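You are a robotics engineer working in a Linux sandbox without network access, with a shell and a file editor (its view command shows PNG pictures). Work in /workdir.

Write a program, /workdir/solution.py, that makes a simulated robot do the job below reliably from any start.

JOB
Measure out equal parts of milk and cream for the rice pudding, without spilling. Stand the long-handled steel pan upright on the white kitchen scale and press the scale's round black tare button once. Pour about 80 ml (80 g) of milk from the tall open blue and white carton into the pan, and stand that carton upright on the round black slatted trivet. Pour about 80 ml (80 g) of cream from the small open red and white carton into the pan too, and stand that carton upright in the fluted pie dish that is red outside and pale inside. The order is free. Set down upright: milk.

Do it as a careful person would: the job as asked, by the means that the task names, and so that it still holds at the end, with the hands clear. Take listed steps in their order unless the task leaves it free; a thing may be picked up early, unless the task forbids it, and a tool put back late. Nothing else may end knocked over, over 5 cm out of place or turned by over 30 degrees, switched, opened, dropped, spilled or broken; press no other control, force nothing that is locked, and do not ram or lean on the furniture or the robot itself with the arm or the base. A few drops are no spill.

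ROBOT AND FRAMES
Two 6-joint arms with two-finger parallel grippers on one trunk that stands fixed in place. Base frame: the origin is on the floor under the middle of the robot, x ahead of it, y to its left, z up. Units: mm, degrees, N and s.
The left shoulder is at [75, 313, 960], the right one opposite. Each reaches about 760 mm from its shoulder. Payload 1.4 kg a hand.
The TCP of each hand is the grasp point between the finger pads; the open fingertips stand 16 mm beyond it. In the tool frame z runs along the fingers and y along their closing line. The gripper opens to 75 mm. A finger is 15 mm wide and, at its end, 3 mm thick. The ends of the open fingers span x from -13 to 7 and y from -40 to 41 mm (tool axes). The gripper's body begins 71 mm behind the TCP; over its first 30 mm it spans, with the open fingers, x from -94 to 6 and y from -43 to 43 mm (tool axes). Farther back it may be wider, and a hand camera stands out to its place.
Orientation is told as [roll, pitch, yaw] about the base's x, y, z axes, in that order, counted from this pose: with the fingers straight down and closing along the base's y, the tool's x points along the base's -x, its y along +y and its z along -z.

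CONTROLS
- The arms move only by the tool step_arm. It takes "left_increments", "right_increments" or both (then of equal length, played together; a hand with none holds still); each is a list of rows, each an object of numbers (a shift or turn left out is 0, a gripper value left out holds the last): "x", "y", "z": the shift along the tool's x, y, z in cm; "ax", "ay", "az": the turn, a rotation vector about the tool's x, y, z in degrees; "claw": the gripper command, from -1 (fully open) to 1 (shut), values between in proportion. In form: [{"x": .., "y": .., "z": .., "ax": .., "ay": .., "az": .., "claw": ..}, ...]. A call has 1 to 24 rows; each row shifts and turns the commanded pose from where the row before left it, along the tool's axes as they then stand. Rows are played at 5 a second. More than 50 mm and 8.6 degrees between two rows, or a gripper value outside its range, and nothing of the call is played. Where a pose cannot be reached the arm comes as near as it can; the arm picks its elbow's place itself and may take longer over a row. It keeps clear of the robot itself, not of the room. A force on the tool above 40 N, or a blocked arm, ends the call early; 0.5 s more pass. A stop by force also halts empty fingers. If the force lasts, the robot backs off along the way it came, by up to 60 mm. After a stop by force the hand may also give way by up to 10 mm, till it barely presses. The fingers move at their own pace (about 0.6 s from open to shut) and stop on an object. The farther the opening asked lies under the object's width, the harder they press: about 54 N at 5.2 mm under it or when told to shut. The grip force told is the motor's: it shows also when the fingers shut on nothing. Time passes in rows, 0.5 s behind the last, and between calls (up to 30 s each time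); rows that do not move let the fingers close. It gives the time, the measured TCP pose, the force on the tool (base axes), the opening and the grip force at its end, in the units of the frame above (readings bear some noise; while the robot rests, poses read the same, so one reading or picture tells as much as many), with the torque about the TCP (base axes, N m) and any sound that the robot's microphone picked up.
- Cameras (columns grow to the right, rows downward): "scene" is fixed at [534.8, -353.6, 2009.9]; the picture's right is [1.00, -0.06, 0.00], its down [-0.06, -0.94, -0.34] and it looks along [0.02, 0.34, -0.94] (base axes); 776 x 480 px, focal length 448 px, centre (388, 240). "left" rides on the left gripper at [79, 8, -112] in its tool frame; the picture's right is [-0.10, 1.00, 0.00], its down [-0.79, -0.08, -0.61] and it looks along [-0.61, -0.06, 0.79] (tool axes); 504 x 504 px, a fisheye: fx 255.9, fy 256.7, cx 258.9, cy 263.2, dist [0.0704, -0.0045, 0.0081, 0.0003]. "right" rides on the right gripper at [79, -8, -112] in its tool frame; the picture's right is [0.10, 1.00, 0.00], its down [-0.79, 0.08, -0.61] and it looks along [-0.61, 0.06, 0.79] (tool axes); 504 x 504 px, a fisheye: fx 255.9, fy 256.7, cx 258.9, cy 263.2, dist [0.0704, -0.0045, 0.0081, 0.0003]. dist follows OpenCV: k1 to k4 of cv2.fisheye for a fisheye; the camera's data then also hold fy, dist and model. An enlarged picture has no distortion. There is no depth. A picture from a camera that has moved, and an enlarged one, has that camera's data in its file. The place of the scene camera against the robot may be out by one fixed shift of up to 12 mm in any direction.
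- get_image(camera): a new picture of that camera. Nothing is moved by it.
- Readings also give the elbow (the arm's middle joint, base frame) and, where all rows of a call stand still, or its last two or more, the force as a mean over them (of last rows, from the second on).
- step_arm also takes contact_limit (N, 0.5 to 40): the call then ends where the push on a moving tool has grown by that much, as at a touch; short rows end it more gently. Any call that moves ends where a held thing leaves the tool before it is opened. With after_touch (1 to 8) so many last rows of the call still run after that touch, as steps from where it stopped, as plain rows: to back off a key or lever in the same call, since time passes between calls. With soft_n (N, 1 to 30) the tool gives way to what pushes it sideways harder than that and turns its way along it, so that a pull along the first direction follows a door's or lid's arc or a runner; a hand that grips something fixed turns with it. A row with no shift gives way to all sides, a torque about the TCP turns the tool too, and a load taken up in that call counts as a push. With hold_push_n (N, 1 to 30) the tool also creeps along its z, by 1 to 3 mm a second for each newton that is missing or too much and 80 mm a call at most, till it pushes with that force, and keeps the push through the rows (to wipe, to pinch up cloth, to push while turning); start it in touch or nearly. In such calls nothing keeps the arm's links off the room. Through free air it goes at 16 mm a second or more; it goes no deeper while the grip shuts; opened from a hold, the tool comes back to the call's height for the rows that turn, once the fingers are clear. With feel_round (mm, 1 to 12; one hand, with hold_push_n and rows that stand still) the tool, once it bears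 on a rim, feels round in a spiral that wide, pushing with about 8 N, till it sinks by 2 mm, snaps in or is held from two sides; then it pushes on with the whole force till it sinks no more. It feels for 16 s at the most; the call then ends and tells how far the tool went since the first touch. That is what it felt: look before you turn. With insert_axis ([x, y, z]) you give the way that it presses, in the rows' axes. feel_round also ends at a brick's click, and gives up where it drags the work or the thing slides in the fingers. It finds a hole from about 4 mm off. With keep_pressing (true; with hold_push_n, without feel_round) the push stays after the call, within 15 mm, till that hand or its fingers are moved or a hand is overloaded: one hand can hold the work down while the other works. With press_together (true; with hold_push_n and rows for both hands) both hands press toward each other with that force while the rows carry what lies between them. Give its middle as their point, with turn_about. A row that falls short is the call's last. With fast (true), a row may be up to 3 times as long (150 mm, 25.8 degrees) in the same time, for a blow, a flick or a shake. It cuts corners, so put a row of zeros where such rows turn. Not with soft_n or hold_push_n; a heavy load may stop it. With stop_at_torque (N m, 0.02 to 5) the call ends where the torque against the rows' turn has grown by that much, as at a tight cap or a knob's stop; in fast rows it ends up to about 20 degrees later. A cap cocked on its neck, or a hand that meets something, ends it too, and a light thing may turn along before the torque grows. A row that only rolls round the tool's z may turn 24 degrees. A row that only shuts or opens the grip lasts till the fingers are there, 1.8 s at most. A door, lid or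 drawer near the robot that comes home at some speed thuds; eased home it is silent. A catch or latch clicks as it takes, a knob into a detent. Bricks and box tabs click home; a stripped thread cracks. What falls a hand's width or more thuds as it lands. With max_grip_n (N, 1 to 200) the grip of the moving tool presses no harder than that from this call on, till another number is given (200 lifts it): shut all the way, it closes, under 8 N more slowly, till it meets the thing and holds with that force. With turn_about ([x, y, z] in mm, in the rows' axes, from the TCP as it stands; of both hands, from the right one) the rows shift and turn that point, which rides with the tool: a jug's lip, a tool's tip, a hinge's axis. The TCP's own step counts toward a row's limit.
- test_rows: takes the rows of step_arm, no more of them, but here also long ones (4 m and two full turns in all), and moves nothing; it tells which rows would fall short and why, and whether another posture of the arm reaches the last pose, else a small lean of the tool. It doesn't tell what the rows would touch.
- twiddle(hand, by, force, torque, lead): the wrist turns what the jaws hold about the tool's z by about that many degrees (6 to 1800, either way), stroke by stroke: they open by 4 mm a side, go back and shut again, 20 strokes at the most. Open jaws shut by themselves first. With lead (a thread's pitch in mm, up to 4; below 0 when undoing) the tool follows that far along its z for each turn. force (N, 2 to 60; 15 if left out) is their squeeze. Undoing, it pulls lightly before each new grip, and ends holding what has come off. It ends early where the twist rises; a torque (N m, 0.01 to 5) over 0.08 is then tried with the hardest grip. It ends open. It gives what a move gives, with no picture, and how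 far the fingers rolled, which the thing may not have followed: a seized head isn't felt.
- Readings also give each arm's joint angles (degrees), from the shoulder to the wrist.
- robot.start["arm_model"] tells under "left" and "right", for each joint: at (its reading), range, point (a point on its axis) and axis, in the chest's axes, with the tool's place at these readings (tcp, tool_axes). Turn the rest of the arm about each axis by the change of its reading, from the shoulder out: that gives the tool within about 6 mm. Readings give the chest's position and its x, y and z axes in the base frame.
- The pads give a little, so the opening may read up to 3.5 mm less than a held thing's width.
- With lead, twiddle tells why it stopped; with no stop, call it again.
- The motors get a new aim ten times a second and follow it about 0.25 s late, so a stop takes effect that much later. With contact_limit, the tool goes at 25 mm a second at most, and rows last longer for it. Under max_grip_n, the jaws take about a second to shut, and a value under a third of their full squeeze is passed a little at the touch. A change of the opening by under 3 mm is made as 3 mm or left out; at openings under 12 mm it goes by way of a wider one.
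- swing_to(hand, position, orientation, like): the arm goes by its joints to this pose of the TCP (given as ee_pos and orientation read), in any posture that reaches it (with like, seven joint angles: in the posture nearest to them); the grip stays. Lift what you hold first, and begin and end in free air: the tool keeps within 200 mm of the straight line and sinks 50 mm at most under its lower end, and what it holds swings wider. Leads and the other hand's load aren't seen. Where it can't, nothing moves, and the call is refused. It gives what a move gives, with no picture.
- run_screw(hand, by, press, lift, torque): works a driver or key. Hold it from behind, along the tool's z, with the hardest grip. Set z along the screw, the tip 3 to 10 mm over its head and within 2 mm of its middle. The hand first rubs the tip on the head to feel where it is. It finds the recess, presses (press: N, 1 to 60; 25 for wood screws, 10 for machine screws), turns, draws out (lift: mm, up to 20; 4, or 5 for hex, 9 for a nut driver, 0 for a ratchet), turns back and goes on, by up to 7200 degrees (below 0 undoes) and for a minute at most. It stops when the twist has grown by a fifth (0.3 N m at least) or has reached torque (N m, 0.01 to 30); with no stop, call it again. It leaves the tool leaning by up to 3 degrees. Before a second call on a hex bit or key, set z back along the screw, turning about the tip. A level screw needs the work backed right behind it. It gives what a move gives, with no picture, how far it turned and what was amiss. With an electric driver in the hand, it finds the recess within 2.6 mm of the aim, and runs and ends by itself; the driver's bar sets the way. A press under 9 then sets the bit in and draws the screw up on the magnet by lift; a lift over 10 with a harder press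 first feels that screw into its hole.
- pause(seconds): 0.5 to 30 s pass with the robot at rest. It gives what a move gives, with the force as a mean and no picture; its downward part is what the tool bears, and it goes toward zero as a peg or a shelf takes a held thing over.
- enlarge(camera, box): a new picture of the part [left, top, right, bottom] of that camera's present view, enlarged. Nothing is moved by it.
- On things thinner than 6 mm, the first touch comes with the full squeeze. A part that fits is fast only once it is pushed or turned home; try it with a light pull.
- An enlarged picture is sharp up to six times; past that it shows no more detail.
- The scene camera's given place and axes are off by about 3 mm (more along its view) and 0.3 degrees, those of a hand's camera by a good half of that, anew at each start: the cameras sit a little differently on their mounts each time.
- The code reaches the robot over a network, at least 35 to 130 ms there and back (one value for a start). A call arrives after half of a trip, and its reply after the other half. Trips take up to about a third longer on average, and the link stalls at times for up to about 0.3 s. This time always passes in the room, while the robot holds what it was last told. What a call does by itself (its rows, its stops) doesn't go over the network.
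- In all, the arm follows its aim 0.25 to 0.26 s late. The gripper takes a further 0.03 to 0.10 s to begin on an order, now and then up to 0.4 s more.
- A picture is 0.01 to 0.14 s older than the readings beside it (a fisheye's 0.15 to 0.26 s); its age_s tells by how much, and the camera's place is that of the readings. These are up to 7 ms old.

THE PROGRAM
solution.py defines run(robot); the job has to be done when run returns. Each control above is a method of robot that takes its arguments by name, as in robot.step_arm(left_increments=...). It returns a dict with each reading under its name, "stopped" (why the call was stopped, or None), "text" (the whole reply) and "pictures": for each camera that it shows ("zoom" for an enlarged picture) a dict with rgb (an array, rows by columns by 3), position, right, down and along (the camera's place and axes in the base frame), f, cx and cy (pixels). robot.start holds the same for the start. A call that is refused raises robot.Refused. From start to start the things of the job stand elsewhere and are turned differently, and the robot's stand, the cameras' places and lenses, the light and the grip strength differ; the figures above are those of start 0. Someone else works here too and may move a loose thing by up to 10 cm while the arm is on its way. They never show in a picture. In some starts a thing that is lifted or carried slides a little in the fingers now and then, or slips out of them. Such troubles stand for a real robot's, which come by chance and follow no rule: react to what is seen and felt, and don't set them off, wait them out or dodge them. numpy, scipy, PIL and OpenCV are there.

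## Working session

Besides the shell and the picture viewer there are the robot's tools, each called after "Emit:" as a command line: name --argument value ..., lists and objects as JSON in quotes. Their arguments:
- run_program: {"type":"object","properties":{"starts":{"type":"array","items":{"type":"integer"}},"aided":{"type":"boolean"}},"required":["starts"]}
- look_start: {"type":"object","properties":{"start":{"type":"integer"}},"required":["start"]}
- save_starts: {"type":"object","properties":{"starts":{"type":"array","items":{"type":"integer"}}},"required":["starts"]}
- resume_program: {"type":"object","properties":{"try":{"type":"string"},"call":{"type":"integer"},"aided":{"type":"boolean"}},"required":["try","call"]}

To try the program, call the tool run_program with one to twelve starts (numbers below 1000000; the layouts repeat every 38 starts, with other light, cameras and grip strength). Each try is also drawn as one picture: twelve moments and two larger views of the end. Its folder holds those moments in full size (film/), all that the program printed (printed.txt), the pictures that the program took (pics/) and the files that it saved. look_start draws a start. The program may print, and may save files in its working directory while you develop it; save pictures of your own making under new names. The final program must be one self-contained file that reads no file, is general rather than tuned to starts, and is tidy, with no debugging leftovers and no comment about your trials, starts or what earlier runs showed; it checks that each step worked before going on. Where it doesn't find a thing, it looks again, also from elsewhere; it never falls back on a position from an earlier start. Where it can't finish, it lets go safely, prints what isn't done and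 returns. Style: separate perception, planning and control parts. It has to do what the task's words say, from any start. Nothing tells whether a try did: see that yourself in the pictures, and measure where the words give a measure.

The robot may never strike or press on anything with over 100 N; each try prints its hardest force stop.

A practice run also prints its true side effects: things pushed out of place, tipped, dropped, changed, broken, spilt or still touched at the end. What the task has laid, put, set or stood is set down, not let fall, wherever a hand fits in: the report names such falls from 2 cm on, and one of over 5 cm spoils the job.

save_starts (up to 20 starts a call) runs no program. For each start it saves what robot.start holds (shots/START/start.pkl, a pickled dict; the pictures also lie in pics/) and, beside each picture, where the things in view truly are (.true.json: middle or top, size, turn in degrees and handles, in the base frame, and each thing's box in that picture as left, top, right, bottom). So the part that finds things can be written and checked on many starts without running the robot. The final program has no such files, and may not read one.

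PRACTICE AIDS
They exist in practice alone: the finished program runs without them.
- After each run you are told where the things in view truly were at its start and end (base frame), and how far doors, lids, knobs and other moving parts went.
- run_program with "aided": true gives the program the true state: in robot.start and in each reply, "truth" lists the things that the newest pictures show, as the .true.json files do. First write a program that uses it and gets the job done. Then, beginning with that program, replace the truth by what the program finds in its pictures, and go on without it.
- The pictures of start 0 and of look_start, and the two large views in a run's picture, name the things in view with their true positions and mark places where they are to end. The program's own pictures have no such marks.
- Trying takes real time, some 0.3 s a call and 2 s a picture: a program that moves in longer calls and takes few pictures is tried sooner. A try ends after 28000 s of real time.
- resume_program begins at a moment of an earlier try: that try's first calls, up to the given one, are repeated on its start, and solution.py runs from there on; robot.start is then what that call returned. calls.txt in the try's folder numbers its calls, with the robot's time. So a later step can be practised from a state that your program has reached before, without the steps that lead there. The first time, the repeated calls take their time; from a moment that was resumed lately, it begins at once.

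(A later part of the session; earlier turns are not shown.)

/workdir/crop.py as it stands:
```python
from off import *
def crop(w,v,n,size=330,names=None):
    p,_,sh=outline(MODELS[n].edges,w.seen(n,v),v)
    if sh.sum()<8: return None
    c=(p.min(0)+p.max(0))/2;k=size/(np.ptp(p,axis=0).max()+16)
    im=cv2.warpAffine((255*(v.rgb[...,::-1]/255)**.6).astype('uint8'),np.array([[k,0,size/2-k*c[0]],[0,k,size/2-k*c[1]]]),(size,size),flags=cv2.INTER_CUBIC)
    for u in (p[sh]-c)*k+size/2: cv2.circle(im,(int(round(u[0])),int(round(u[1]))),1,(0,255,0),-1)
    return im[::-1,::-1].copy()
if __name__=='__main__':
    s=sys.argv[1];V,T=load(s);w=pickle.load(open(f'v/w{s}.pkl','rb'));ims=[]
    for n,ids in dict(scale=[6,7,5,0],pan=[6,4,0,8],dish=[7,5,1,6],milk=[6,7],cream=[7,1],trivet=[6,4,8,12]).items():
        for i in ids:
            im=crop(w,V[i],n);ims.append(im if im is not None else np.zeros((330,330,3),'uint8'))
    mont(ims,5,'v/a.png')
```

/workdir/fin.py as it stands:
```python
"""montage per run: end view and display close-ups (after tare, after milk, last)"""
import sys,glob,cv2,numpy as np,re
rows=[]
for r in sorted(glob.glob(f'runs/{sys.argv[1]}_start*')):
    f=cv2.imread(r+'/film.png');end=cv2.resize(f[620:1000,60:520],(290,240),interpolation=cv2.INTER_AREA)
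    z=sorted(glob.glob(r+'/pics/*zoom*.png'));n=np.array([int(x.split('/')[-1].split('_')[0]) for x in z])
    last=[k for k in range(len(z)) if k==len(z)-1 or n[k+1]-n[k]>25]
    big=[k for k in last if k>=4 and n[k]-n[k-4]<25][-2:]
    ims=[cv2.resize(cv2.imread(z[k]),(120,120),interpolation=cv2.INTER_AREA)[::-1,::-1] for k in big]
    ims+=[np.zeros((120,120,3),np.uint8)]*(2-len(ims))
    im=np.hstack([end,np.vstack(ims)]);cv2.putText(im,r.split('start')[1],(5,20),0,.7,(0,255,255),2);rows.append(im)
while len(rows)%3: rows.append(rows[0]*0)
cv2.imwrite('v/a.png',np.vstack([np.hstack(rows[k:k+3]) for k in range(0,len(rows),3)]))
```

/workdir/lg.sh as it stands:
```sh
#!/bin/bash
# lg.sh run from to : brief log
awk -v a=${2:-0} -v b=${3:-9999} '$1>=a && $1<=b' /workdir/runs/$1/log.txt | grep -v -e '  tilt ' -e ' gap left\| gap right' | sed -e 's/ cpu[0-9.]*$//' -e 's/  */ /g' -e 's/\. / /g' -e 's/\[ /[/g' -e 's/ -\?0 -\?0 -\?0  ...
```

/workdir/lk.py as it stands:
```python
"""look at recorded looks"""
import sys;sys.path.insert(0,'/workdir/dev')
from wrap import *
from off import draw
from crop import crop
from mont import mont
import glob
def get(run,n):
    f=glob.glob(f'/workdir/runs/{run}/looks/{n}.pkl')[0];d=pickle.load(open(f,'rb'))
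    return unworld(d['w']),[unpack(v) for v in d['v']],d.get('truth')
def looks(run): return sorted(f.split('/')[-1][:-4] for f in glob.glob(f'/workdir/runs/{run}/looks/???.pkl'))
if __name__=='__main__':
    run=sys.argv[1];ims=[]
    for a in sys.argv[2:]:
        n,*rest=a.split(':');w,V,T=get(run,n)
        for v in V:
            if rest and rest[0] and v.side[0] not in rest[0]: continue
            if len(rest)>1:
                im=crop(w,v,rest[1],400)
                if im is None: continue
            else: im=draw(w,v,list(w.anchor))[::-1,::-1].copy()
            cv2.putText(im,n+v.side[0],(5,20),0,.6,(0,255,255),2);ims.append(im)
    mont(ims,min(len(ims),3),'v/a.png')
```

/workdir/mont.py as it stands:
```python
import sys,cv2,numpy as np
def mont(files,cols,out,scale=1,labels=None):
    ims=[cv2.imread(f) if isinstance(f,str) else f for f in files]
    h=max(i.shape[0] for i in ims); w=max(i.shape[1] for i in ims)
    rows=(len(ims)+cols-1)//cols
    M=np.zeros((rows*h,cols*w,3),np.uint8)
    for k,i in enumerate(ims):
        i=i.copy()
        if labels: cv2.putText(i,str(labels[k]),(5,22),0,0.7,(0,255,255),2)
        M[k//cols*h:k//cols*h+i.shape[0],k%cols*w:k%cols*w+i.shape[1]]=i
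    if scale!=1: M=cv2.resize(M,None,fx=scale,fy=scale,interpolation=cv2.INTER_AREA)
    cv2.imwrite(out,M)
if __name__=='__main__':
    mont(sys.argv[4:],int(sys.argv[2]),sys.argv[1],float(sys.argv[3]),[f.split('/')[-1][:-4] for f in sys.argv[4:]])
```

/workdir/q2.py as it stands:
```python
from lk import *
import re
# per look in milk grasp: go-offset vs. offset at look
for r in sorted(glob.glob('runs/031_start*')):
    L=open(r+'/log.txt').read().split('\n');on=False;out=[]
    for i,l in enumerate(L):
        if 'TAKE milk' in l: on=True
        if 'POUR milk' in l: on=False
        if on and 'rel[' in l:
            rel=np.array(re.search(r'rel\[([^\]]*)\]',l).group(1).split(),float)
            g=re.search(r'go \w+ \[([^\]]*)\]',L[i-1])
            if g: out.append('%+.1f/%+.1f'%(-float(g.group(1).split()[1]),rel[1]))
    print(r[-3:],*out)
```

Emit:
run_program --starts '[271,272,274,276,278,281,285,286,287,288,290,294]'

```text
start 271: the program ran to its end; ended at 528 s after 493 calls; force stops 0; side effects: none; picture: runs/034_start271/film.png
truly, at the start (base frame, mm): milk pan middle [483.0, 325.0, 949.0], turned 90.0 degrees; kitchen scale pan top [588.0, -20.0, 918.0], turned -90.0 degrees; kitchen scale tare button middle [484.0, -75.0, 919.0], slid to -0.0 (shut 0.0, open 2.0); milk carton middle [558.0, 122.0, 1016.0], turned 12.0 degrees; trivet middle [615.0, 330.0, 909.0], turned -90.0 degrees; heavy cream carton middle [449.0, -188.0, 966.0], turned 74.0 degrees; pie dish middle [740.0, -297.0, 922.0], turned 104.0 degrees; lid middle [450.0, 650.0, 905.0], turned -90.0 degrees; lid middle [450.0, 750.0, 905.0], turned -90.0 degrees; dish cupboard drawer middle [596.0, -276.0, 779.0], slid to -0.0 (shut 0.0, open 465.0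); salt shaker middle [666.0, 606.0, 935.0], turned -90.0 degrees; kitchen scale middle [570.0, -20.0, 909.0], turned -90.0 degrees; cinnamon sugar jar middle [694.0, 470.0, 981.0], turned -90.0 degrees; left pantry cupboard door middle [401.0, 648.0, 510.0], turned to 0.0 degrees (shut 0.0, open 108.0); mixing bowl middle [711.0, 726.0, 974.0], turned -90.0 degrees; mesh strainer middle [670.0, 759.0, 1018.0], turned -38.0 degrees
truly, at the end (base frame, mm): milk pan middle [654.0, 11.0, 967.0], turned 27.0 degrees; kitchen scale tare button middle [484.0, -75.0, 919.0], slid to -0.0 (shut 0.0, open 2.0); milk carton middle [623.0, 333.0, 1034.0], turned 21.0 degrees; trivet middle [617.0, 331.0, 909.0], turned -89.0 degrees; heavy cream carton middle [708.0, -289.0, 973.0], turned 79.0 degrees; pie dish middle [740.0, -297.0, 922.0], turned 104.0 degrees
truly, parts that move: kitchen scale tare button slides from 0 (shut) to 2 (open) mm: -0 at the start, -0 to 2 on the way, -0 at the end; dish cupboard drawer slides from 0 (shut) to 465 (open) mm: -0 at the start, -0 to -0 on the way, -0 at the end; left pantry cupboard door turns from 0 (shut) to 108 (open) degrees: 0 at the start, 0 to 0 on the way, 0 at the end; slow cooker dial turns from 0 (shut) to 180 (open) degrees: 0 at the start, 0 to 0 on the way, 0 at the end
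Done: 80 g of milk and 80 g of cream are in the pan.

start 272: the program ran to its end; ended at 507 s after 488 calls; force stops 0; side effects: none; picture: runs/034_start272/film.png
truly, at the start (base frame, mm): milk pan middle [483.0, 325.0, 949.0], turned 90.0 degrees; kitchen scale pan top [588.0, -20.0, 918.0], turned -90.0 degrees; kitchen scale tare button middle [484.0, -75.0, 919.0], slid to -0.0 (shut 0.0, open 2.0); milk carton middle [624.0, 149.0, 1016.0], turned 174.0 degrees; trivet middle [615.0, 330.0, 909.0], turned -90.0 degrees; heavy cream carton middle [508.0, -231.0, 966.0], turned 3.0 degrees; pie dish middle [710.0, -282.0, 922.0], turned -165.0 degrees; lid middle [450.0, 750.0, 905.0], turned -90.0 degrees; dish cupboard drawer middle [596.0, -276.0, 779.0], slid to -0.0 (shut 0.0, open 465.0); salt shaker middle [666.0, 606.0, 935.0], turned -90.0 degrees; kitchen scale middle [570.0, -20.0, 909.0], turned -90.0 degrees; left pantry cupboard door middle [401.0, 648.0, 510.0], turned to 0.0 degrees (shut 0.0, open 108.0); cinnamon sugar jar middle [694.0, 470.0, 981.0], turned -90.0 degrees; mixing bowl middle [711.0, 726.0, 974.0], turned -90.0 degrees; mesh strainer middle [670.0, 759.0, 1018.0], turned -38.0 degrees; slow cooker dial middle [703.0, 350.0, 943.0], turned to 0.0 degrees (shut 0.0, open 180.0)
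truly, at the end (base frame, mm): milk pan middle [664.0, -23.0, 967.0], turned 0.0 degrees; kitchen scale tare button middle [484.0, -75.0, 919.0], slid to -0.0 (shut 0.0, open 2.0); milk carton middle [618.0, 342.0, 1034.0], turned 148.0 degrees; trivet middle [615.0, 330.0, 909.0], turned -90.0 degrees; heavy cream carton middle [684.0, -303.0, 973.0], turned 41.0 degrees; pie dish middle [710.0, -282.0, 922.0], turned -165.0 degrees
truly, parts that move: kitchen scale tare button slides from 0 (shut) to 2 (open) mm: -0 at the start, -0 to 2 on the way, -0 at the end; dish cupboard drawer slides from 0 (shut) to 465 (open) mm: -0 at the start, -0 to -0 on the way, -0 at the end; left pantry cupboard door turns from 0 (shut) to 108 (open) degrees: 0 at the start, 0 to 0 on the way, 0 at the end; slow cooker dial turns from 0 (shut) to 180 (open) degrees: 0 at the start, 0 to 0 on the way, 0 at the end
Done: 78 g of milk and 80 g of cream are in the pan.

start 274: the program ran to its end; ended at 570 s after 531 calls; force stops 0; side effects: none; picture: runs/034_start274/film.png
truly, at the start (base frame, mm): milk pan middle [483.0, 325.0, 949.0], turned 90.0 degrees; kitchen scale pan top [588.0, -20.0, 918.0], turned -90.0 degrees; kitchen scale tare button middle [484.0, -75.0, 919.0], slid to -0.0 (shut 0.0, open 2.0); milk carton middle [655.0, 164.0, 1016.0], turned -89.0 degrees; trivet middle [615.0, 330.0, 909.0], turned -90.0 degrees; heavy cream carton middle [498.0, -328.0, 966.0], turned -159.0 degrees; pie dish middle [746.0, -300.0, 922.0], turned 84.0 degrees; dish cupboard drawer middle [596.0, -276.0, 779.0], slid to -0.0 (shut 0.0, open 465.0); lid middle [450.0, 650.0, 905.0], turned -90.0 degrees; kitchen scale middle [570.0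, -20.0, 909.0], turned -90.0 degrees; right pantry cupboard door middle [401.0, 198.0, 510.0], turned to 0.0 degrees (shut 0.0, open 108.0); slow cooker dial middle [703.0, 350.0, 943.0], turned to 0.0 degrees (shut 0.0, open 180.0); cinnamon sugar jar middle [694.0, 470.0, 981.0], turned -90.0 degrees
truly, at the end (base frame, mm): milk pan middle [661.0, -4.0, 967.0], turned 12.0 degrees; kitchen scale tare button middle [484.0, -75.0, 919.0], slid to -0.0 (shut 0.0, open 2.0); milk carton middle [627.0, 343.0, 1034.0], turned -86.0 degrees; trivet middle [620.0, 332.0, 909.0], turned -89.0 degrees; heavy cream carton middle [718.0, -290.0, 973.0], turned 167.0 degrees; pie dish middle [746.0, -300.0, 922.0], turned 84.0 degrees
truly, parts that move: kitchen scale tare button slides from 0 (shut) to 2 (open) mm: -0 at the start, -0 to 2 on the way, -0 at the end; dish cupboard drawer slides from 0 (shut) to 465 (open) mm: -0 at the start, -0 to -0 on the way, -0 at the end; right pantry cupboard door turns from 0 (shut) to 108 (open) degrees: 0 at the start, 0 to 0 on the way, 0 at the end; slow cooker dial turns from 0 (shut) to 180 (open) degrees: 0 at the start, 0 to 0 on the way, 0 at the end
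Done: 77 g of milk and 80 g of cream are in the pan.

start 276: the program ran to its end; ended at 599 s after 530 calls; force stops 0; side effects: none; picture: runs/034_start276/film.png
truly, at the start (base frame, mm): milk pan middle [483.0, 325.0, 949.0], turned 90.0 degrees; kitchen scale pan top [588.0, -20.0, 918.0], turned -90.0 degrees; kitchen scale tare button middle [484.0, -75.0, 919.0], slid to -0.0 (shut 0.0, open 2.0); milk carton middle [639.0, 130.0, 1016.0], turned -126.0 degrees; trivet middle [615.0, 330.0, 909.0], turned -90.0 degrees; heavy cream carton middle [489.0, -367.0, 966.0], turned -163.0 degrees; pie dish middle [694.0, -288.0, 922.0], turned -2.0 degrees; lid middle [450.0, 750.0, 905.0], turned -90.0 degrees; dish cupboard drawer middle [596.0, -276.0, 779.0], slid to -0.0 (shut 0.0, open 465.0); salt shaker middle [666.0, 606.0, 935.0], turned -90.0 degrees; kitchen scale middle [570.0, -20.0, 909.0], turned -90.0 degrees; cinnamon sugar jar middle [694.0, 470.0, 981.0], turned -90.0 degrees; left pantry cupboard door middle [401.0, 648.0, 510.0], turned to 0.0 degrees (shut 0.0, open 108.0); slow cooker dial middle [703.0, 350.0, 943.0], turned to 0.0 degrees (shut 0.0, open 180.0); mixing bowl middle [711.0, 726.0, 974.0], turned -90.0 degrees; mesh strainer middle [670.0, 759.0, 1018.0], turned -38.0 degrees
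truly, at the end (base frame, mm): milk pan middle [663.0, -22.0, 967.0], turned 2.0 degrees; kitchen scale tare button middle [484.0, -75.0, 919.0], slid to -0.0 (shut 0.0, open 2.0); milk carton middle [618.0, 334.0, 1034.0], turned -61.0 degrees; trivet middle [615.0, 330.0, 909.0], turned -90.0 degrees; heavy cream carton middle [667.0, -268.0, 973.0], turned 147.0 degrees; pie dish middle [694.0, -288.0, 922.0], turned -2.0 degrees; kitchen scale middle [570.0, -20.0, 909.0], turned -90.0 degrees
truly, parts that move: kitchen scale tare button slides from 0 (shut) to 2 (open) mm: -0 at the start, -0 to 2 on the way, -0 at the end; dish cupboard drawer slides from 0 (shut) to 465 (open) mm: -0 at the start, -0 to -0 on the way, -0 at the end; left pantry cupboard door turns from 0 (shut) to 108 (open) degrees: 0 at the start, 0 to 0 on the way, 0 at the end; slow cooker dial turns from 0 (shut) to 180 (open) degrees: 0 at the start, 0 to 0 on the way, 0 at the end
Done: 79 g of milk and 80 g of cream are in the pan.

start 278: the program ran to its end; ended at 527 s after 478 calls; force stops 0; side effects: none; picture: runs/034_start278/film.png
truly, at the start (base frame, mm): milk pan middle [483.0, 325.0, 949.0], turned 90.0 degrees; kitchen scale pan top [588.0, -20.0, 918.0], turned -90.0 degrees; kitchen scale tare button middle [484.0, -75.0, 919.0], slid to -0.0 (shut 0.0, open 2.0); milk carton middle [618.0, 169.0, 1016.0], turned -155.0 degrees; trivet middle [615.0, 330.0, 909.0], turned -90.0 degrees; heavy cream carton middle [511.0, -262.0, 966.0], turned -68.0 degrees; pie dish middle [750.0, -289.0, 922.0], turned 179.0 degrees; lid middle [450.0, 750.0, 905.0], turned -90.0 degrees; dish cupboard drawer middle [596.0, -276.0, 779.0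], slid to -0.0 (shut 0.0, open 465.0); salt shaker middle [666.0, 606.0, 935.0], turned -90.0 degrees; kitchen scale middle [570.0, -20.0, 909.0], turned -90.0 degrees; left pantry cupboard door middle [401.0, 648.0, 510.0], turned to 0.0 degrees (shut 0.0, open 108.0); cinnamon sugar jar middle [694.0, 470.0, 981.0], turned -90.0 degrees; slow cooker dial middle [703.0, 350.0, 943.0], turned to 0.0 degrees (shut 0.0, open 180.0); mixing bowl middle [711.0, 726.0, 974.0], turned -90.0 degrees; mesh strainer middle [670.0, 759.0, 1018.0], turned -38.0 degrees
truly, at the end (base frame, mm): milk pan middle [667.0, -20.0, 967.0], turned 3.0 degrees; kitchen scale tare button middle [484.0, -75.0, 919.0], slid to -0.0 (shut 0.0, open 2.0); milk carton middle [621.0, 343.0, 1034.0], turned -176.0 degrees; trivet middle [615.0, 330.0, 909.0], turned -90.0 degrees; heavy cream carton middle [717.0, -283.0, 973.0], turned -101.0 degrees; pie dish middle [750.0, -289.0, 922.0], turned 179.0 degrees
truly, parts that move: kitchen scale tare button slides from 0 (shut) to 2 (open) mm: -0 at the start, -0 to 2 on the way, -0 at the end; dish cupboard drawer slides from 0 (shut) to 465 (open) mm: -0 at the start, -0 to -0 on the way, -0 at the end; left pantry cupboard door turns from 0 (shut) to 108 (open) degrees: 0 at the start, 0 to 0 on the way, 0 at the end; slow cooker dial turns from 0 (shut) to 180 (open) degrees: 0 at the start, 0 to 0 on the way, 0 at the end
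Done: 79 g of milk and 81 g of cream are in the pan.

start 281: the program ran to its end; ended at 506 s after 499 calls; force stops 0; side effects: none; picture: runs/034_start281/film.png
truly, at the start (base frame, mm): milk pan middle [483.0, 225.0, 949.0], turned 90.0 degrees; kitchen scale pan top [588.0, -120.0, 918.0], turned -90.0 degrees; kitchen scale tare button middle [484.0, -175.0, 919.0], slid to -0.0 (shut 0.0, open 2.0); milk carton middle [620.0, 82.0, 1016.0], turned -159.0 degrees; trivet middle [615.0, 230.0, 909.0], turned -90.0 degrees; heavy cream carton middle [539.0, -315.0, 966.0], turned -92.0 degrees; pie dish middle [731.0, -354.0, 922.0], turned 87.0 degrees; lid middle [450.0, 550.0, 905.0], turned -90.0 degrees; dish cupboard drawer middle [596.0, -376.0, 779.0], slid to -0.0 (shut 0.0, open 465.0); kitchen scale middle [570.0, -120.0, 909.0], turned -90.0 degrees; lid middle [450.0, 650.0, 905.0], turned -90.0 degrees; cinnamon sugar jar middle [694.0, 370.0, 981.0], turned -90.0 degrees; slow cooker dial middle [703.0, 250.0, 943.0], turned to 0.0 degrees (shut 0.0, open 180.0); salt shaker middle [666.0, 506.0, 935.0], turned -90.0 degrees; right pantry cupboard door middle [401.0, 98.0, 510.0], turned to 0.0 degrees (shut 0.0, open 108.0)
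truly, at the end (base frame, mm): milk pan middle [666.0, -120.0, 967.0], turned 3.0 degrees; kitchen scale tare button middle [484.0, -175.0, 919.0], slid to -0.0 (shut 0.0, open 2.0); milk carton middle [618.0, 241.0, 1034.0], turned 162.0 degrees; trivet middle [615.0, 230.0, 909.0], turned -90.0 degrees; heavy cream carton middle [701.0, -335.0, 973.0], turned -121.0 degrees; pie dish middle [731.0, -354.0, 922.0], turned 87.0 degrees; kitchen scale middle [570.0, -120.0, 909.0], turned -90.0 degrees; lid middle [450.0, 550.0, 905.0], turned -90.0 degrees
truly, parts that move: kitchen scale tare button slides from 0 (shut) to 2 (open) mm: -0 at the start, -0 to 2 on the way, -0 at the end; dish cupboard drawer slides from 0 (shut) to 465 (open) mm: -0 at the start, -0 to -0 on the way, -0 at the end; slow cooker dial turns from 0 (shut) to 180 (open) degrees: 0 at the start, 0 to 0 on the way, 0 at the end; right pantry cupboard door turns from 0 (shut) to 108 (open) degrees: 0 at the start, 0 to 0 on the way, 0 at the end
Done: 77 g of milk and 80 g of cream are in the pan.

start 285: the program ran to its end; ended at 553 s after 490 calls; force stops 0; side effects: none; picture: runs/034_start285/film.png
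truly, at the start (base frame, mm): milk pan middle [483.0, 325.0, 949.0], turned 90.0 degrees; kitchen scale pan top [588.0, -20.0, 918.0], turned -90.0 degrees; kitchen scale tare button middle [484.0, -75.0, 919.0], slid to -0.0 (shut 0.0, open 2.0); milk carton middle [627.0, 157.0, 1016.0], turned -24.0 degrees; trivet middle [615.0, 330.0, 909.0], turned -90.0 degrees; heavy cream carton middle [521.0, -299.0, 966.0], turned -33.0 degrees; pie dish middle [737.0, -254.0, 922.0], turned -92.0 degrees; lid middle [450.0, 750.0, 905.0], turned -90.0 degrees; dish cupboard drawer middle [596.0, -276.0, 779.0], slid to -0.0 (shut 0.0, open 465.0); salt shaker middle [666.0, 606.0, 935.0], turned -90.0 degrees; kitchen scale middle [570.0, -20.0, 909.0], turned -90.0 degrees; cinnamon sugar jar middle [694.0, 470.0, 981.0], turned -90.0 degrees; left pantry cupboard door middle [401.0, 648.0, 510.0], turned to 0.0 degrees (shut 0.0, open 108.0); slow cooker dial middle [703.0, 350.0, 943.0], turned to 0.0 degrees (shut 0.0, open 180.0); mixing bowl middle [711.0, 726.0, 974.0], turned -90.0 degrees; mesh strainer middle [670.0, 759.0, 1018.0], turned -38.0 degrees
truly, at the end (base frame, mm): milk pan middle [666.0, -26.0, 967.0], turned 0.0 degrees; kitchen scale tare button middle [484.0, -75.0, 919.0], slid to -0.0 (shut 0.0, open 2.0); milk carton middle [618.0, 342.0, 1034.0], turned -33.0 degrees; trivet middle [615.0, 330.0, 909.0], turned -90.0 degrees; heavy cream carton middle [701.0, -255.0, 973.0], turned -86.0 degrees; pie dish middle [737.0, -254.0, 922.0], turned -92.0 degrees
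truly, parts that move: kitchen scale tare button slides from 0 (shut) to 2 (open) mm: -0 at the start, -0 to 2 on the way, -0 at the end; dish cupboard drawer slides from 0 (shut) to 465 (open) mm: -0 at the start, -0 to -0 on the way, -0 at the end; left pantry cupboard door turns from 0 (shut) to 108 (open) degrees: 0 at the start, 0 to 0 on the way, 0 at the end; slow cooker dial turns from 0 (shut) to 180 (open) degrees: 0 at the start, 0 to 0 on the way, 0 at the end
Done: 80 g of milk and 80 g of cream are in the pan.

start 286: the program ran to its end; ended at 599 s after 540 calls; force stops 0; side effects: none; picture: runs/034_start286/film.png
truly, at the start (base frame, mm): milk pan middle [483.0, 225.0, 949.0], turned 90.0 degrees; kitchen scale pan top [588.0, -120.0, 918.0], turned -90.0 degrees; kitchen scale tare button middle [484.0, -175.0, 919.0], slid to -0.0 (shut 0.0, open 2.0); milk carton middle [628.0, 38.0, 1016.0], turned -13.0 degrees; trivet middle [615.0, 230.0, 909.0], turned -90.0 degrees; heavy cream carton middle [496.0, -290.0, 966.0], turned 24.0 degrees; pie dish middle [688.0, -351.0, 922.0], turned -180.0 degrees; lid middle [450.0, 550.0, 905.0], turned -90.0 degrees; dish cupboard drawer middle [596.0, -376.0, 779.0], slid to -0.0 (shut 0.0, open 465.0); kitchen scale middle [570.0, -120.0, 909.0], turned -90.0 degrees; lid middle [450.0, 650.0, 905.0], turned -90.0 degrees; cinnamon sugar jar middle [694.0, 370.0, 981.0], turned -90.0 degrees; slow cooker dial middle [703.0, 250.0, 943.0], turned to 0.0 degrees (shut 0.0, open 180.0); salt shaker middle [666.0, 506.0, 935.0], turned -90.0 degrees; right pantry cupboard door middle [401.0, 98.0, 510.0], turned to 0.0 degrees (shut 0.0, open 108.0)
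truly, at the end (base frame, mm): milk pan middle [668.0, -107.0, 967.0], turned 11.0 degrees; kitchen scale tare button middle [484.0, -175.0, 919.0], slid to -0.0 (shut 0.0, open 2.0); milk carton middle [621.0, 241.0, 1034.0], turned -6.0 degrees; trivet middle [615.0, 230.0, 909.0], turned -90.0 degrees; heavy cream carton middle [619.0, -427.0, 973.0], turned -12.0 degrees; pie dish middle [652.0, -436.0, 922.0], turned -180.0 degrees; kitchen scale middle [570.0, -120.0, 909.0], turned -90.0 degrees; lid middle [450.0, 550.0, 905.0], turned -90.0 degrees
truly, parts that move: kitchen scale tare button slides from 0 (shut) to 2 (open) mm: -0 at the start, -0 to 2 on the way, -0 at the end; dish cupboard drawer slides from 0 (shut) to 465 (open) mm: -0 at the start, -0 to -0 on the way, -0 at the end; slow cooker dial turns from 0 (shut) to 180 (open) degrees: 0 at the start, 0 to 0 on the way, 0 at the end; right pantry cupboard door turns from 0 (shut) to 108 (open) degrees: 0 at the start, 0 to 0 on the way, 0 at the end
Done: 81 g of milk and 81 g of cream are in the pan.

start 287: the program ran to its end; ended at 515 s after 498 calls; force stops 0; side effects: none; picture: runs/034_start287/film.png
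truly, at the start (base frame, mm): milk pan middle [483.0, 325.0, 949.0], turned 90.0 degrees; kitchen scale pan top [588.0, -20.0, 918.0], turned -90.0 degrees; kitchen scale tare button middle [484.0, -75.0, 919.0], slid to -0.0 (shut 0.0, open 2.0); milk carton middle [627.0, 175.0, 1016.0], turned -70.0 degrees; trivet middle [615.0, 330.0, 909.0], turned -90.0 degrees; heavy cream carton middle [515.0, -384.0, 966.0], turned 101.0 degrees; pie dish middle [699.0, -319.0, 922.0], turned 176.0 degrees; dish cupboard drawer middle [596.0, -276.0, 779.0], slid to -0.0 (shut 0.0, open 465.0); lid middle [450.0, 650.0, 905.0], turned -90.0 degrees; kitchen scale middle [570.0, -20.0, 909.0], turned -90.0 degrees; right pantry cupboard door middle [401.0, 198.0, 510.0], turned to 0.0 degrees (shut 0.0, open 108.0); slow cooker dial middle [703.0, 350.0, 943.0], turned to 0.0 degrees (shut 0.0, open 180.0); cinnamon sugar jar middle [694.0, 470.0, 981.0], turned -90.0 degrees
truly, at the end (base frame, mm): milk pan middle [665.0, -22.0, 967.0], turned 1.0 degrees; kitchen scale pan top [588.0, -20.0, 918.0], turned -90.0 degrees; kitchen scale tare button middle [484.0, -75.0, 919.0], slid to -0.0 (shut 0.0, open 2.0); milk carton middle [618.0, 339.0, 1034.0], turned -121.0 degrees; trivet middle [615.0, 330.0, 909.0], turned -90.0 degrees; heavy cream carton middle [673.0, -306.0, 973.0], turned 62.0 degrees; pie dish middle [699.0, -319.0, 922.0], turned 176.0 degrees
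truly, parts that move: kitchen scale tare button slides from 0 (shut) to 2 (open) mm: -0 at the start, -0 to 2 on the way, -0 at the end; dish cupboard drawer slides from 0 (shut) to 465 (open) mm: -0 at the start, -0 to -0 on the way, -0 at the end; right pantry cupboard door turns from 0 (shut) to 108 (open) degrees: 0 at the start, 0 to 0 on the way, 0 at the end; slow cooker dial turns from 0 (shut) to 180 (open) degrees: 0 at the start, 0 to 0 on the way, 0 at the end
Done: 81 g of milk and 82 g of cream are in the pan.

start 288: the program ran to its end; ended at 528 s after 484 calls; force stops 0; side effects: none; picture: runs/034_start288/film.png
truly, at the start (base frame, mm): milk pan middle [483.0, 325.0, 949.0], turned 90.0 degrees; kitchen scale pan top [588.0, -20.0, 918.0], turned -90.0 degrees; kitchen scale tare button middle [484.0, -75.0, 919.0], slid to -0.0 (shut 0.0, open 2.0); milk carton middle [632.0, 161.0, 1016.0], turned -113.0 degrees; trivet middle [615.0, 330.0, 909.0], turned -90.0 degrees; heavy cream carton middle [526.0, -378.0, 966.0], turned -147.0 degrees; pie dish middle [709.0, -259.0, 922.0], turned 178.0 degrees; lid middle [450.0, 750.0, 905.0], turned -90.0 degrees; dish cupboard drawer middle [596.0, -276.0, 779.0], slid to -0.0 (shut 0.0, open 465.0); kitchen scale middle [570.0, -20.0, 909.0], turned -90.0 degrees; cinnamon sugar jar middle [694.0, 470.0, 981.0], turned -90.0 degrees; left pantry cupboard door middle [401.0, 648.0, 510.0], turned to 0.0 degrees (shut 0.0, open 108.0); slow cooker dial middle [703.0, 350.0, 943.0], turned to 0.0 degrees (shut 0.0, open 180.0); mixing bowl middle [711.0, 726.0, 974.0], turned -90.0 degrees; mesh strainer middle [670.0, 759.0, 1018.0], turned -38.0 degrees
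truly, at the end (base frame, mm): milk pan middle [664.0, -30.0, 967.0], turned -4.0 degrees; kitchen scale tare button middle [484.0, -75.0, 919.0], slid to -0.0 (shut 0.0, open 2.0); milk carton middle [623.0, 336.0, 1034.0], turned -54.0 degrees; trivet middle [615.0, 330.0, 909.0], turned -90.0 degrees; heavy cream carton middle [685.0, -282.0, 973.0], turned -48.0 degrees; pie dish middle [709.0, -259.0, 922.0], turned 178.0 degrees; kitchen scale middle [570.0, -20.0, 909.0], turned -90.0 degrees
truly, parts that move: kitchen scale tare button slides from 0 (shut) to 2 (open) mm: -0 at the start, -0 to 2 on the way, -0 at the end; dish cupboard drawer slides from 0 (shut) to 465 (open) mm: -0 at the start, -0 to -0 on the way, -0 at the end; left pantry cupboard door turns from 0 (shut) to 108 (open) degrees: 0 at the start, 0 to 0 on the way, 0 at the end; slow cooker dial turns from 0 (shut) to 180 (open) degrees: 0 at the start, 0 to 0 on the way, 0 at the end
Done: 81 g of milk and 80 g of cream are in the pan.

start 290: the program ran to its end; ended at 539 s after 498 calls; force stops 0; side effects: none; picture: runs/034_start290/film.png
truly, at the start (base frame, mm): milk pan middle [483.0, 325.0, 949.0], turned 90.0 degrees; kitchen scale pan top [588.0, -20.0, 918.0], turned -90.0 degrees; kitchen scale tare button middle [484.0, -75.0, 919.0], slid to -0.0 (shut 0.0, open 2.0); milk carton middle [654.0, 140.0, 1016.0], turned 100.0 degrees; trivet middle [615.0, 330.0, 909.0], turned -90.0 degrees; heavy cream carton middle [464.0, -298.0, 966.0], turned 130.0 degrees; pie dish middle [732.0, -324.0, 922.0], turned -1.0 degrees; lid middle [450.0, 750.0, 905.0], turned -90.0 degrees; dish cupboard drawer middle [596.0, -276.0, 779.0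], slid to -0.0 (shut 0.0, open 465.0); kitchen scale middle [570.0, -20.0, 909.0], turned -90.0 degrees; cinnamon sugar jar middle [694.0, 470.0, 981.0], turned -90.0 degrees; left pantry cupboard door middle [401.0, 648.0, 510.0], turned to 0.0 degrees (shut 0.0, open 108.0); slow cooker dial middle [703.0, 350.0, 943.0], turned to 0.0 degrees (shut 0.0, open 180.0); mixing bowl middle [711.0, 726.0, 974.0], turned -90.0 degrees; mesh strainer middle [670.0, 759.0, 1018.0], turned -38.0 degrees
truly, at the end (base frame, mm): milk pan middle [663.0, -27.0, 967.0], turned -1.0 degrees; kitchen scale tare button middle [484.0, -75.0, 919.0], slid to -0.0 (shut 0.0, open 2.0); milk carton middle [611.0, 360.0, 1034.0], turned 88.0 degrees; trivet middle [615.0, 330.0, 909.0], turned -90.0 degrees; heavy cream carton middle [710.0, -323.0, 973.0], turned 88.0 degrees; pie dish middle [732.0, -324.0, 922.0], turned -1.0 degrees
truly, parts that move: kitchen scale tare button slides from 0 (shut) to 2 (open) mm: -0 at the start, -0 to 2 on the way, -0 at the end; dish cupboard drawer slides from 0 (shut) to 465 (open) mm: -0 at the start, -0 to -0 on the way, -0 at the end; left pantry cupboard door turns from 0 (shut) to 108 (open) degrees: 0 at the start, 0 to 0 on the way, 0 at the end; slow cooker dial turns from 0 (shut) to 180 (open) degrees: 0 at the start, 0 to 0 on the way, 0 at the end
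Done: 80 g of milk and 80 g of cream are in the pan.

start 294: the program ran to its end; ended at 509 s after 483 calls; force stops 0; side effects: none; picture: runs/034_start294/film.png
truly, at the start (base frame, mm): milk pan middle [483.0, 325.0, 949.0], turned 90.0 degrees; kitchen scale pan top [588.0, -20.0, 918.0], turned -90.0 degrees; kitchen scale tare button middle [484.0, -75.0, 919.0], slid to -0.0 (shut 0.0, open 2.0); milk carton middle [616.0, 178.0, 1016.0], turned -89.0 degrees; trivet middle [615.0, 330.0, 909.0], turned -90.0 degrees; heavy cream carton middle [496.0, -362.0, 966.0], turned -111.0 degrees; pie dish middle [702.0, -292.0, 922.0], turned 0.0 degrees; lid middle [450.0, 750.0, 905.0], turned -90.0 degrees; dish cupboard drawer middle [596.0, -276.0, 779.0], slid to -0.0 (shut 0.0, open 465.0); salt shaker middle [666.0, 606.0, 935.0], turned -90.0 degrees; kitchen scale middle [570.0, -20.0, 909.0], turned -90.0 degrees; left pantry cupboard door middle [401.0, 648.0, 510.0], turned to 0.0 degrees (shut 0.0, open 108.0); cinnamon sugar jar middle [694.0, 470.0, 981.0], turned -90.0 degrees; mixing bowl middle [711.0, 726.0, 974.0], turned -90.0 degrees; mesh strainer middle [670.0, 759.0, 1018.0], turned -38.0 degrees; slow cooker dial middle [703.0, 350.0, 943.0], turned to 0.0 degrees (shut 0.0, open 180.0)
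truly, at the end (base frame, mm): milk pan middle [663.0, -32.0, 967.0], turned -5.0 degrees; kitchen scale tare button middle [484.0, -75.0, 919.0], slid to -0.0 (shut 0.0, open 2.0); milk carton middle [619.0, 345.0, 1034.0], turned -123.0 degrees; trivet middle [615.0, 330.0, 909.0], turned -90.0 degrees; heavy cream carton middle [686.0, -277.0, 973.0], turned -99.0 degrees; pie dish middle [702.0, -292.0, 922.0], turned 0.0 degrees
truly, parts that move: kitchen scale tare button slides from 0 (shut) to 2 (open) mm: -0 at the start, -0 to 2 on the way, -0 at the end; dish cupboard drawer slides from 0 (shut) to 465 (open) mm: -0 at the start, -0 to -0 on the way, -0 at the end; left pantry cupboard door turns from 0 (shut) to 108 (open) degrees: 0 at the start, 0 to 0 on the way, 0 at the end; slow cooker dial turns from 0 (shut) to 180 (open) degrees: 0 at the start, 0 to 0 on the way, 0 at the end
Done: 79 g of milk and 79 g of cream are in the pan.
```

```bash
cd /workdir; grep '!!!\|STOPPED\|NEED\|SOUND' runs/034_start*/log.txt | cut -c10-150; python3 fin.py 034; sed -i 's/031_start/034_start/' q2.py; python3 q2.py
```

```text
start271/log.txt:132 185.4 SOUND heard: click
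start271/log.txt:480 513.6   NEED cream
start272/log.txt:128 175.2 SOUND heard: click
start274/log.txt: 65  99.2 STOPPED stopped in row 10 (left hand): the held thing left the tool; the commanded pose is now the measured one ti
start274/log.txt: 66 100.0 !!! Lost pan
start274/log.txt:171 236.5 SOUND heard: click
start276/log.txt:124 177.8 SOUND heard: click
start276/log.txt:180 250.3 !!! Lost milk
start278/log.txt:125 182.5 SOUND heard: click
start281/log.txt:134 175.9 SOUND heard: click
start285/log.txt:124 178.4 SOUND heard: click
start285/log.txt:477 537.1   NEED cream
start286/log.txt:103 151.2 !!! Lost dish
start286/log.txt:151 206.8 SOUND heard: click
start286/log.txt:375 432.9 !!! Lost cream
start287/log.txt:125 170.7 SOUND heard: click
start287/log.txt:485 500.8   NEED cream
start288/log.txt:129 179.3 SOUND heard: click
start290/log.txt:118 169.3 SOUND heard: click
start290/log.txt:309 343.0 !!! Lost milk
start290/log.txt:485 526.1   NEED cream
start294/log.txt:121 172.5 SOUND heard: click
271 +0.3/+1.8 -0.2/+0.5 +0.1/+1.0 -1.8/-1.3
272 -1.4/+1.9 -1.7/-2.1 +1.1/+0.7 +0.4/+0.4
274 +0.3/+1.7 +1.6/+1.8 -1.1/-0.9 +1.4/+1.6
276 +0.9/-0.4 +0.1/+0.1 +0.2/-0.2 -0.6/-0.5 -0.1/-2.2 -0.5/-0.6 -0.8/-0.5 -0.9/-1.3
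278 -1.7/-0.6 +0.4/+0.7 -3.0/-2.7 +1.1/+1.1
281 +0.5/+2.1 +0.5/+1.0 -0.4/-0.7 -1.0/-0.5
285 -0.3/-2.1 -0.8/-0.4 +0.5/+0.2 +0.1/-0.3
286 +0.2/+2.9 -0.6/-1.1 -0.6/-0.7 +0.1/+0.5
287 -1.8/-0.6 -0.4/-0.7 +0.8/+1.0 -0.2/+0.2
288 +1.7/-0.3 -1.4/-1.3 +0.2/+0.7 -0.7/-0.6
290 -0.5/+1.7 -0.0/+0.4 -1.6/-2.4 +1.8/+2.3
294 +0.8/+3.7 +0.1/+0.5 -0.1/-0.3 -0.5/-0.5
```

View /workdir/v/a.png

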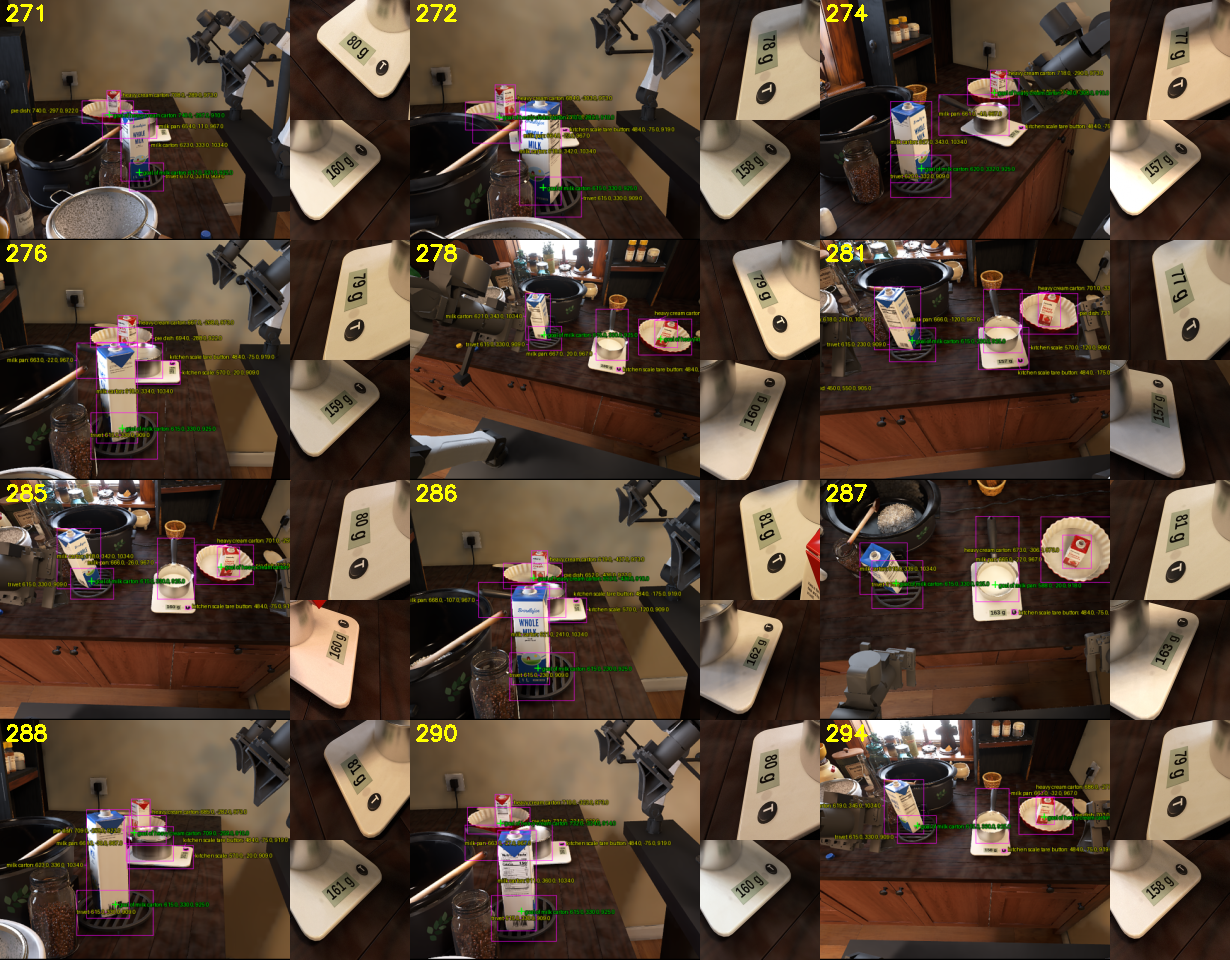

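```bash
cd /workdir; W=230 ./lg.sh 034_start276 160 181 | cut -c1-230; echo; W=230 ./lg.sh 034_start290 292 326| cut -c1-230; echo; W=230 ./lg.sh 034_start286 92 104| cut -c1-330; W=230 ./lg.sh 034_start286 360 376| cut -c1-230
```

```text
162 227.0 look dis 54:96 mil 61:111 cre 54:111 sca 81:104 pan 104:99 tri 28:112 rel[-1.1 -0.5 3.4 0 0 -0.3]
168 233.8 bear left off [0.9 -1.5 3.1] F2.0
169 236.6 go left [-3.3 -1.5 -1.5 -0.1 -0.2 -0.4] gap66
172 239.7 trim left off [0.9 0.7 1.7] bias [-0.2 0.2 0.2 0.3 -0 -0.2] F1.9
175 240.8 look PRI 0:100 dis 50:100 cre 54:105 sca 70:108 pan 104:106 tri 28:123 Dmil[-2.6 3.3 -44.8 0.1 0.9 0.4] Dpan[0.9 1.8 -0 0 0 -0.3] held[625 131 902|55 l0.6] F1.9 gap66.0
176 242.7 go left [-1.5 1.5 -0 -0 -0.4 0.3] gap66
177 244.1 bear left off [1 1.4 1.1] F0.0
180 250.3 go left [6 1.8 -0.4 -0.1 0.8 -0.5] gap75
180 250.3 !!! Lost milk
180 250.3 FIND milk

293 322.7 trim left off [-1.2 0.4 1.8] bias [0.3 -0.3 0.8 -0.1 0.4 0.2] F1.7
296 323.8 look PRI 0:100 dis 26:57/69/69/43/114/45/114 cre 0:0 sca 118:100 pan 165:101 tri 41:80/63/61/35 held[612 354 939|-32 l0.0] F1.7 gap66.4
297 326.5 go left [-2.1 -0.8 -2.3 -0.2 0 0.3] gap66
298 328.5 go left [-4.3 0.1 -1.4 -0.2 -0.1 0.5] gap66
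299 330.2 bear left off [-1 -0.6 3.9] F-0.3
302 336.1 go left [3.5 -2 -0 -0.1 0.4 -0.7] gap75
309 343.0 !!! Lost milk
309 343.0 look dis 24:54/60/57/24 mil 128:51/71/106 cre 4:98 sca 131:101 pan 175:108 tri 77:49/55/69/56 dis 22:61/58/54 mil 123:51/75/105 cre 4:98 sca 113:98 pan 176:108 tri 77:45/52/67/48 Dmil[-13.2 3 0.1 -0 0 29.5] Dl[-0.1 0.4 1
309 343.0 FIND milk
312 346.2 look dis 23:69/70/65/55/70 mil 135:108 cre 4:94 sca 113:96 pan 176:106 tri 76:46/53/71/54 Ddis[1.7 -1 -0 -0 -0 0.1]
312 346.2 route left (540 400 1045|-32 6 1) (521 392 1071|-12 29 0) (492 340 1125|12 54 0)
316 352.6 look dis 14:58 mil 131:106 cre 0:0 sca 101:98 pan 168:115 tri 97:51/53/97 Dtri[-3.8 -19.5 -0 -0 0 0.3]
320 358.7 look dis 14:52 mil 149:106 cre 0:0 sca 122:99 pan 166:114 tri 89:95 
320 358.7 route left (492 340 1125|12 54 -0) (526 422 1067|-36 42 -0)
324 364.7 look dis 31:78/77/22/53/47/43/30 mil 129:116 cre 32:86 sca 150:92 pan 179:114 tri 87:65/77/76 
324 364.7 found mil 264:49/111/110
324 364.7 TAKE cream
324 364.7 grip 7.5 right (-4 0 78|0 22 0)
324 364.7 PARK left
324 364.7 route left (526 422 1068|-36 42 0) (293 263 1189|-9 48 1)

 92 137.2 go right [-3.8 4.3 -1.8 -0.8 -0.8 0.6] gap6
 93 138.9 bear right off [3.2 0.5 4.1] F-0.3
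 96 144.4 go right [1.5 0.7 2.4 0.1 -0.1 -0.7] gap34
103 151.2 !!! Lost dish
103 151.2 look dis 81:26/28/100/90 mil 45:116 cre 96:89 sca 97:102 pan 159:72/72/82 tri 50:132 dis 81:23/32/96/91 mil 45:111 cre 96:85 sca 98:101 pan 160:60/69/83 tri 50:129 Ddis[-35.3 -85.3 -0 -0 -0.1 -0.1] Dpan[2.6 0.7 -0.1 -0 -
103 151.2 FIND dish
363 416.4 bear right off [1.4 0 2 ] F1.8
364 418.7 go right [-4.3 -0.1 0.1 0.3 -0.4 -0 ] gap53
367 421.8 trim right off [-0.6 -1.2 -0.8] bias [-0.1 -0.1 0.1 -0.2 -0.1 -0.2] F1.9
370 423.0 look PRI 0:100 dis 99:101 mil 132:103 sca 133:92 pan 86:108 tri 71:84 Ddis[1.3 -1.8 0 -0 0 -0.1] Dcre[-6.2 3.3 -37.7 1.6 0.1 -0.8] held[481 -289 905|21 l1.5] F1.9 gap53.0
371 425.4 go right [-3.3 -2.5 -0.6 0.3 -0.6 -0.5] gap53
372 426.9 bear right off [1.9 -1.5 3 ] F0.0
375 432.9 go right [-0.5 -0.3 -0.5 0.2 -0.3 -0.5] gap75
375 432.9 !!! Lost cream
375 432.9 FIND cream
```

```bash
cd /workdir; W=230 ./lg.sh 034_start290 268 293| cut -c1-230; grep 'Dtri' runs/034_start290/log.txt | sed 's/\(^.\{10\}\).* \(tri [^ ]*\) .*\(Dtri[^]]*]\).*/\1 \2 \3/' ; python3 lk.py 034_start290 290:l 296:l 305:l 309:l 312:l 316:l
```

```text
269 290.7 weigh 63
271 291.7 weigh 66
273 292.6 weigh 68
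275 293.5 weigh 70
278 297.7 weigh 80
283 311.6 trim left off [-1.1 -0.8 -3.7] bias [0.3 0 -0.1 0.1 0.4 -0 ] F1.4
286 312.7 look PRI 0:100 dis 14:44 cre 0:0 sca 94:94 pan 151:115 tri 18:77 held[596 126 949|-36 l1.0] F1.4 gap66.4
286 312.7 LEAVE milk trivet [615 355 918|-32 l0.0]
286 312.7 route left (596 129 1068|-36 6 0) (612 357 1064|-32 6 0)
290 318.3 look PRI 0:100 dis 25:55/70/57/26 cre 0:0 sca 115:98 pan 165:104 tri 36:99 Dsca[-0.6 1.9 -0 -0 0 0.2] held[616 354 951|-32 l0.2] F1.4 gap66.4
291 320.8 go left [-0.7 1.6 1 0 -0.1 -0.1] gap66
293 322.7 trim left off [-1.2 0.4 1.8] bias [0.3 -0.3 0.8 -0.1 0.4 0.2] F1.7
 76 114.6  tri 29:114 Dtri[ 6.   5.5  0.  -0.   0.  -0. ]
 99 144.5  tri 84:72/87/90 Dtri[ 2.7 -8.9 -0.   0.1 -0.  -0. ]
140 202.6  tri 58:118 Dtri[-2.7  1.1 -0.1  0.   0.  -0.1]
144 205.9  tri 51:129 Dtri[-1.7  1.8 -0.1  0.   0.  -0.1]
183 248.5  tri 28:50/101/75 Dtri[ 0.2 12.6 -0.  -0.  -0.2 -0. ]
316 352.6  tri 97:51/53/97 Dtri[ -3.8 -19.5  -0.   -0.    0.    0.3]
328 375.8  tri 85:76/71/75 Dtri[ 3.8 -1.9  0.   0.   0.  -0. ]
332 380.6  tri 69:77/87/87 Dtri[ 1.1  4.   0.   0.  -0.  -0. ]
495 536.0  tri 67:112 Dtri[ 2.  -0.7  0.1 -0.   0.  -0. ]
```

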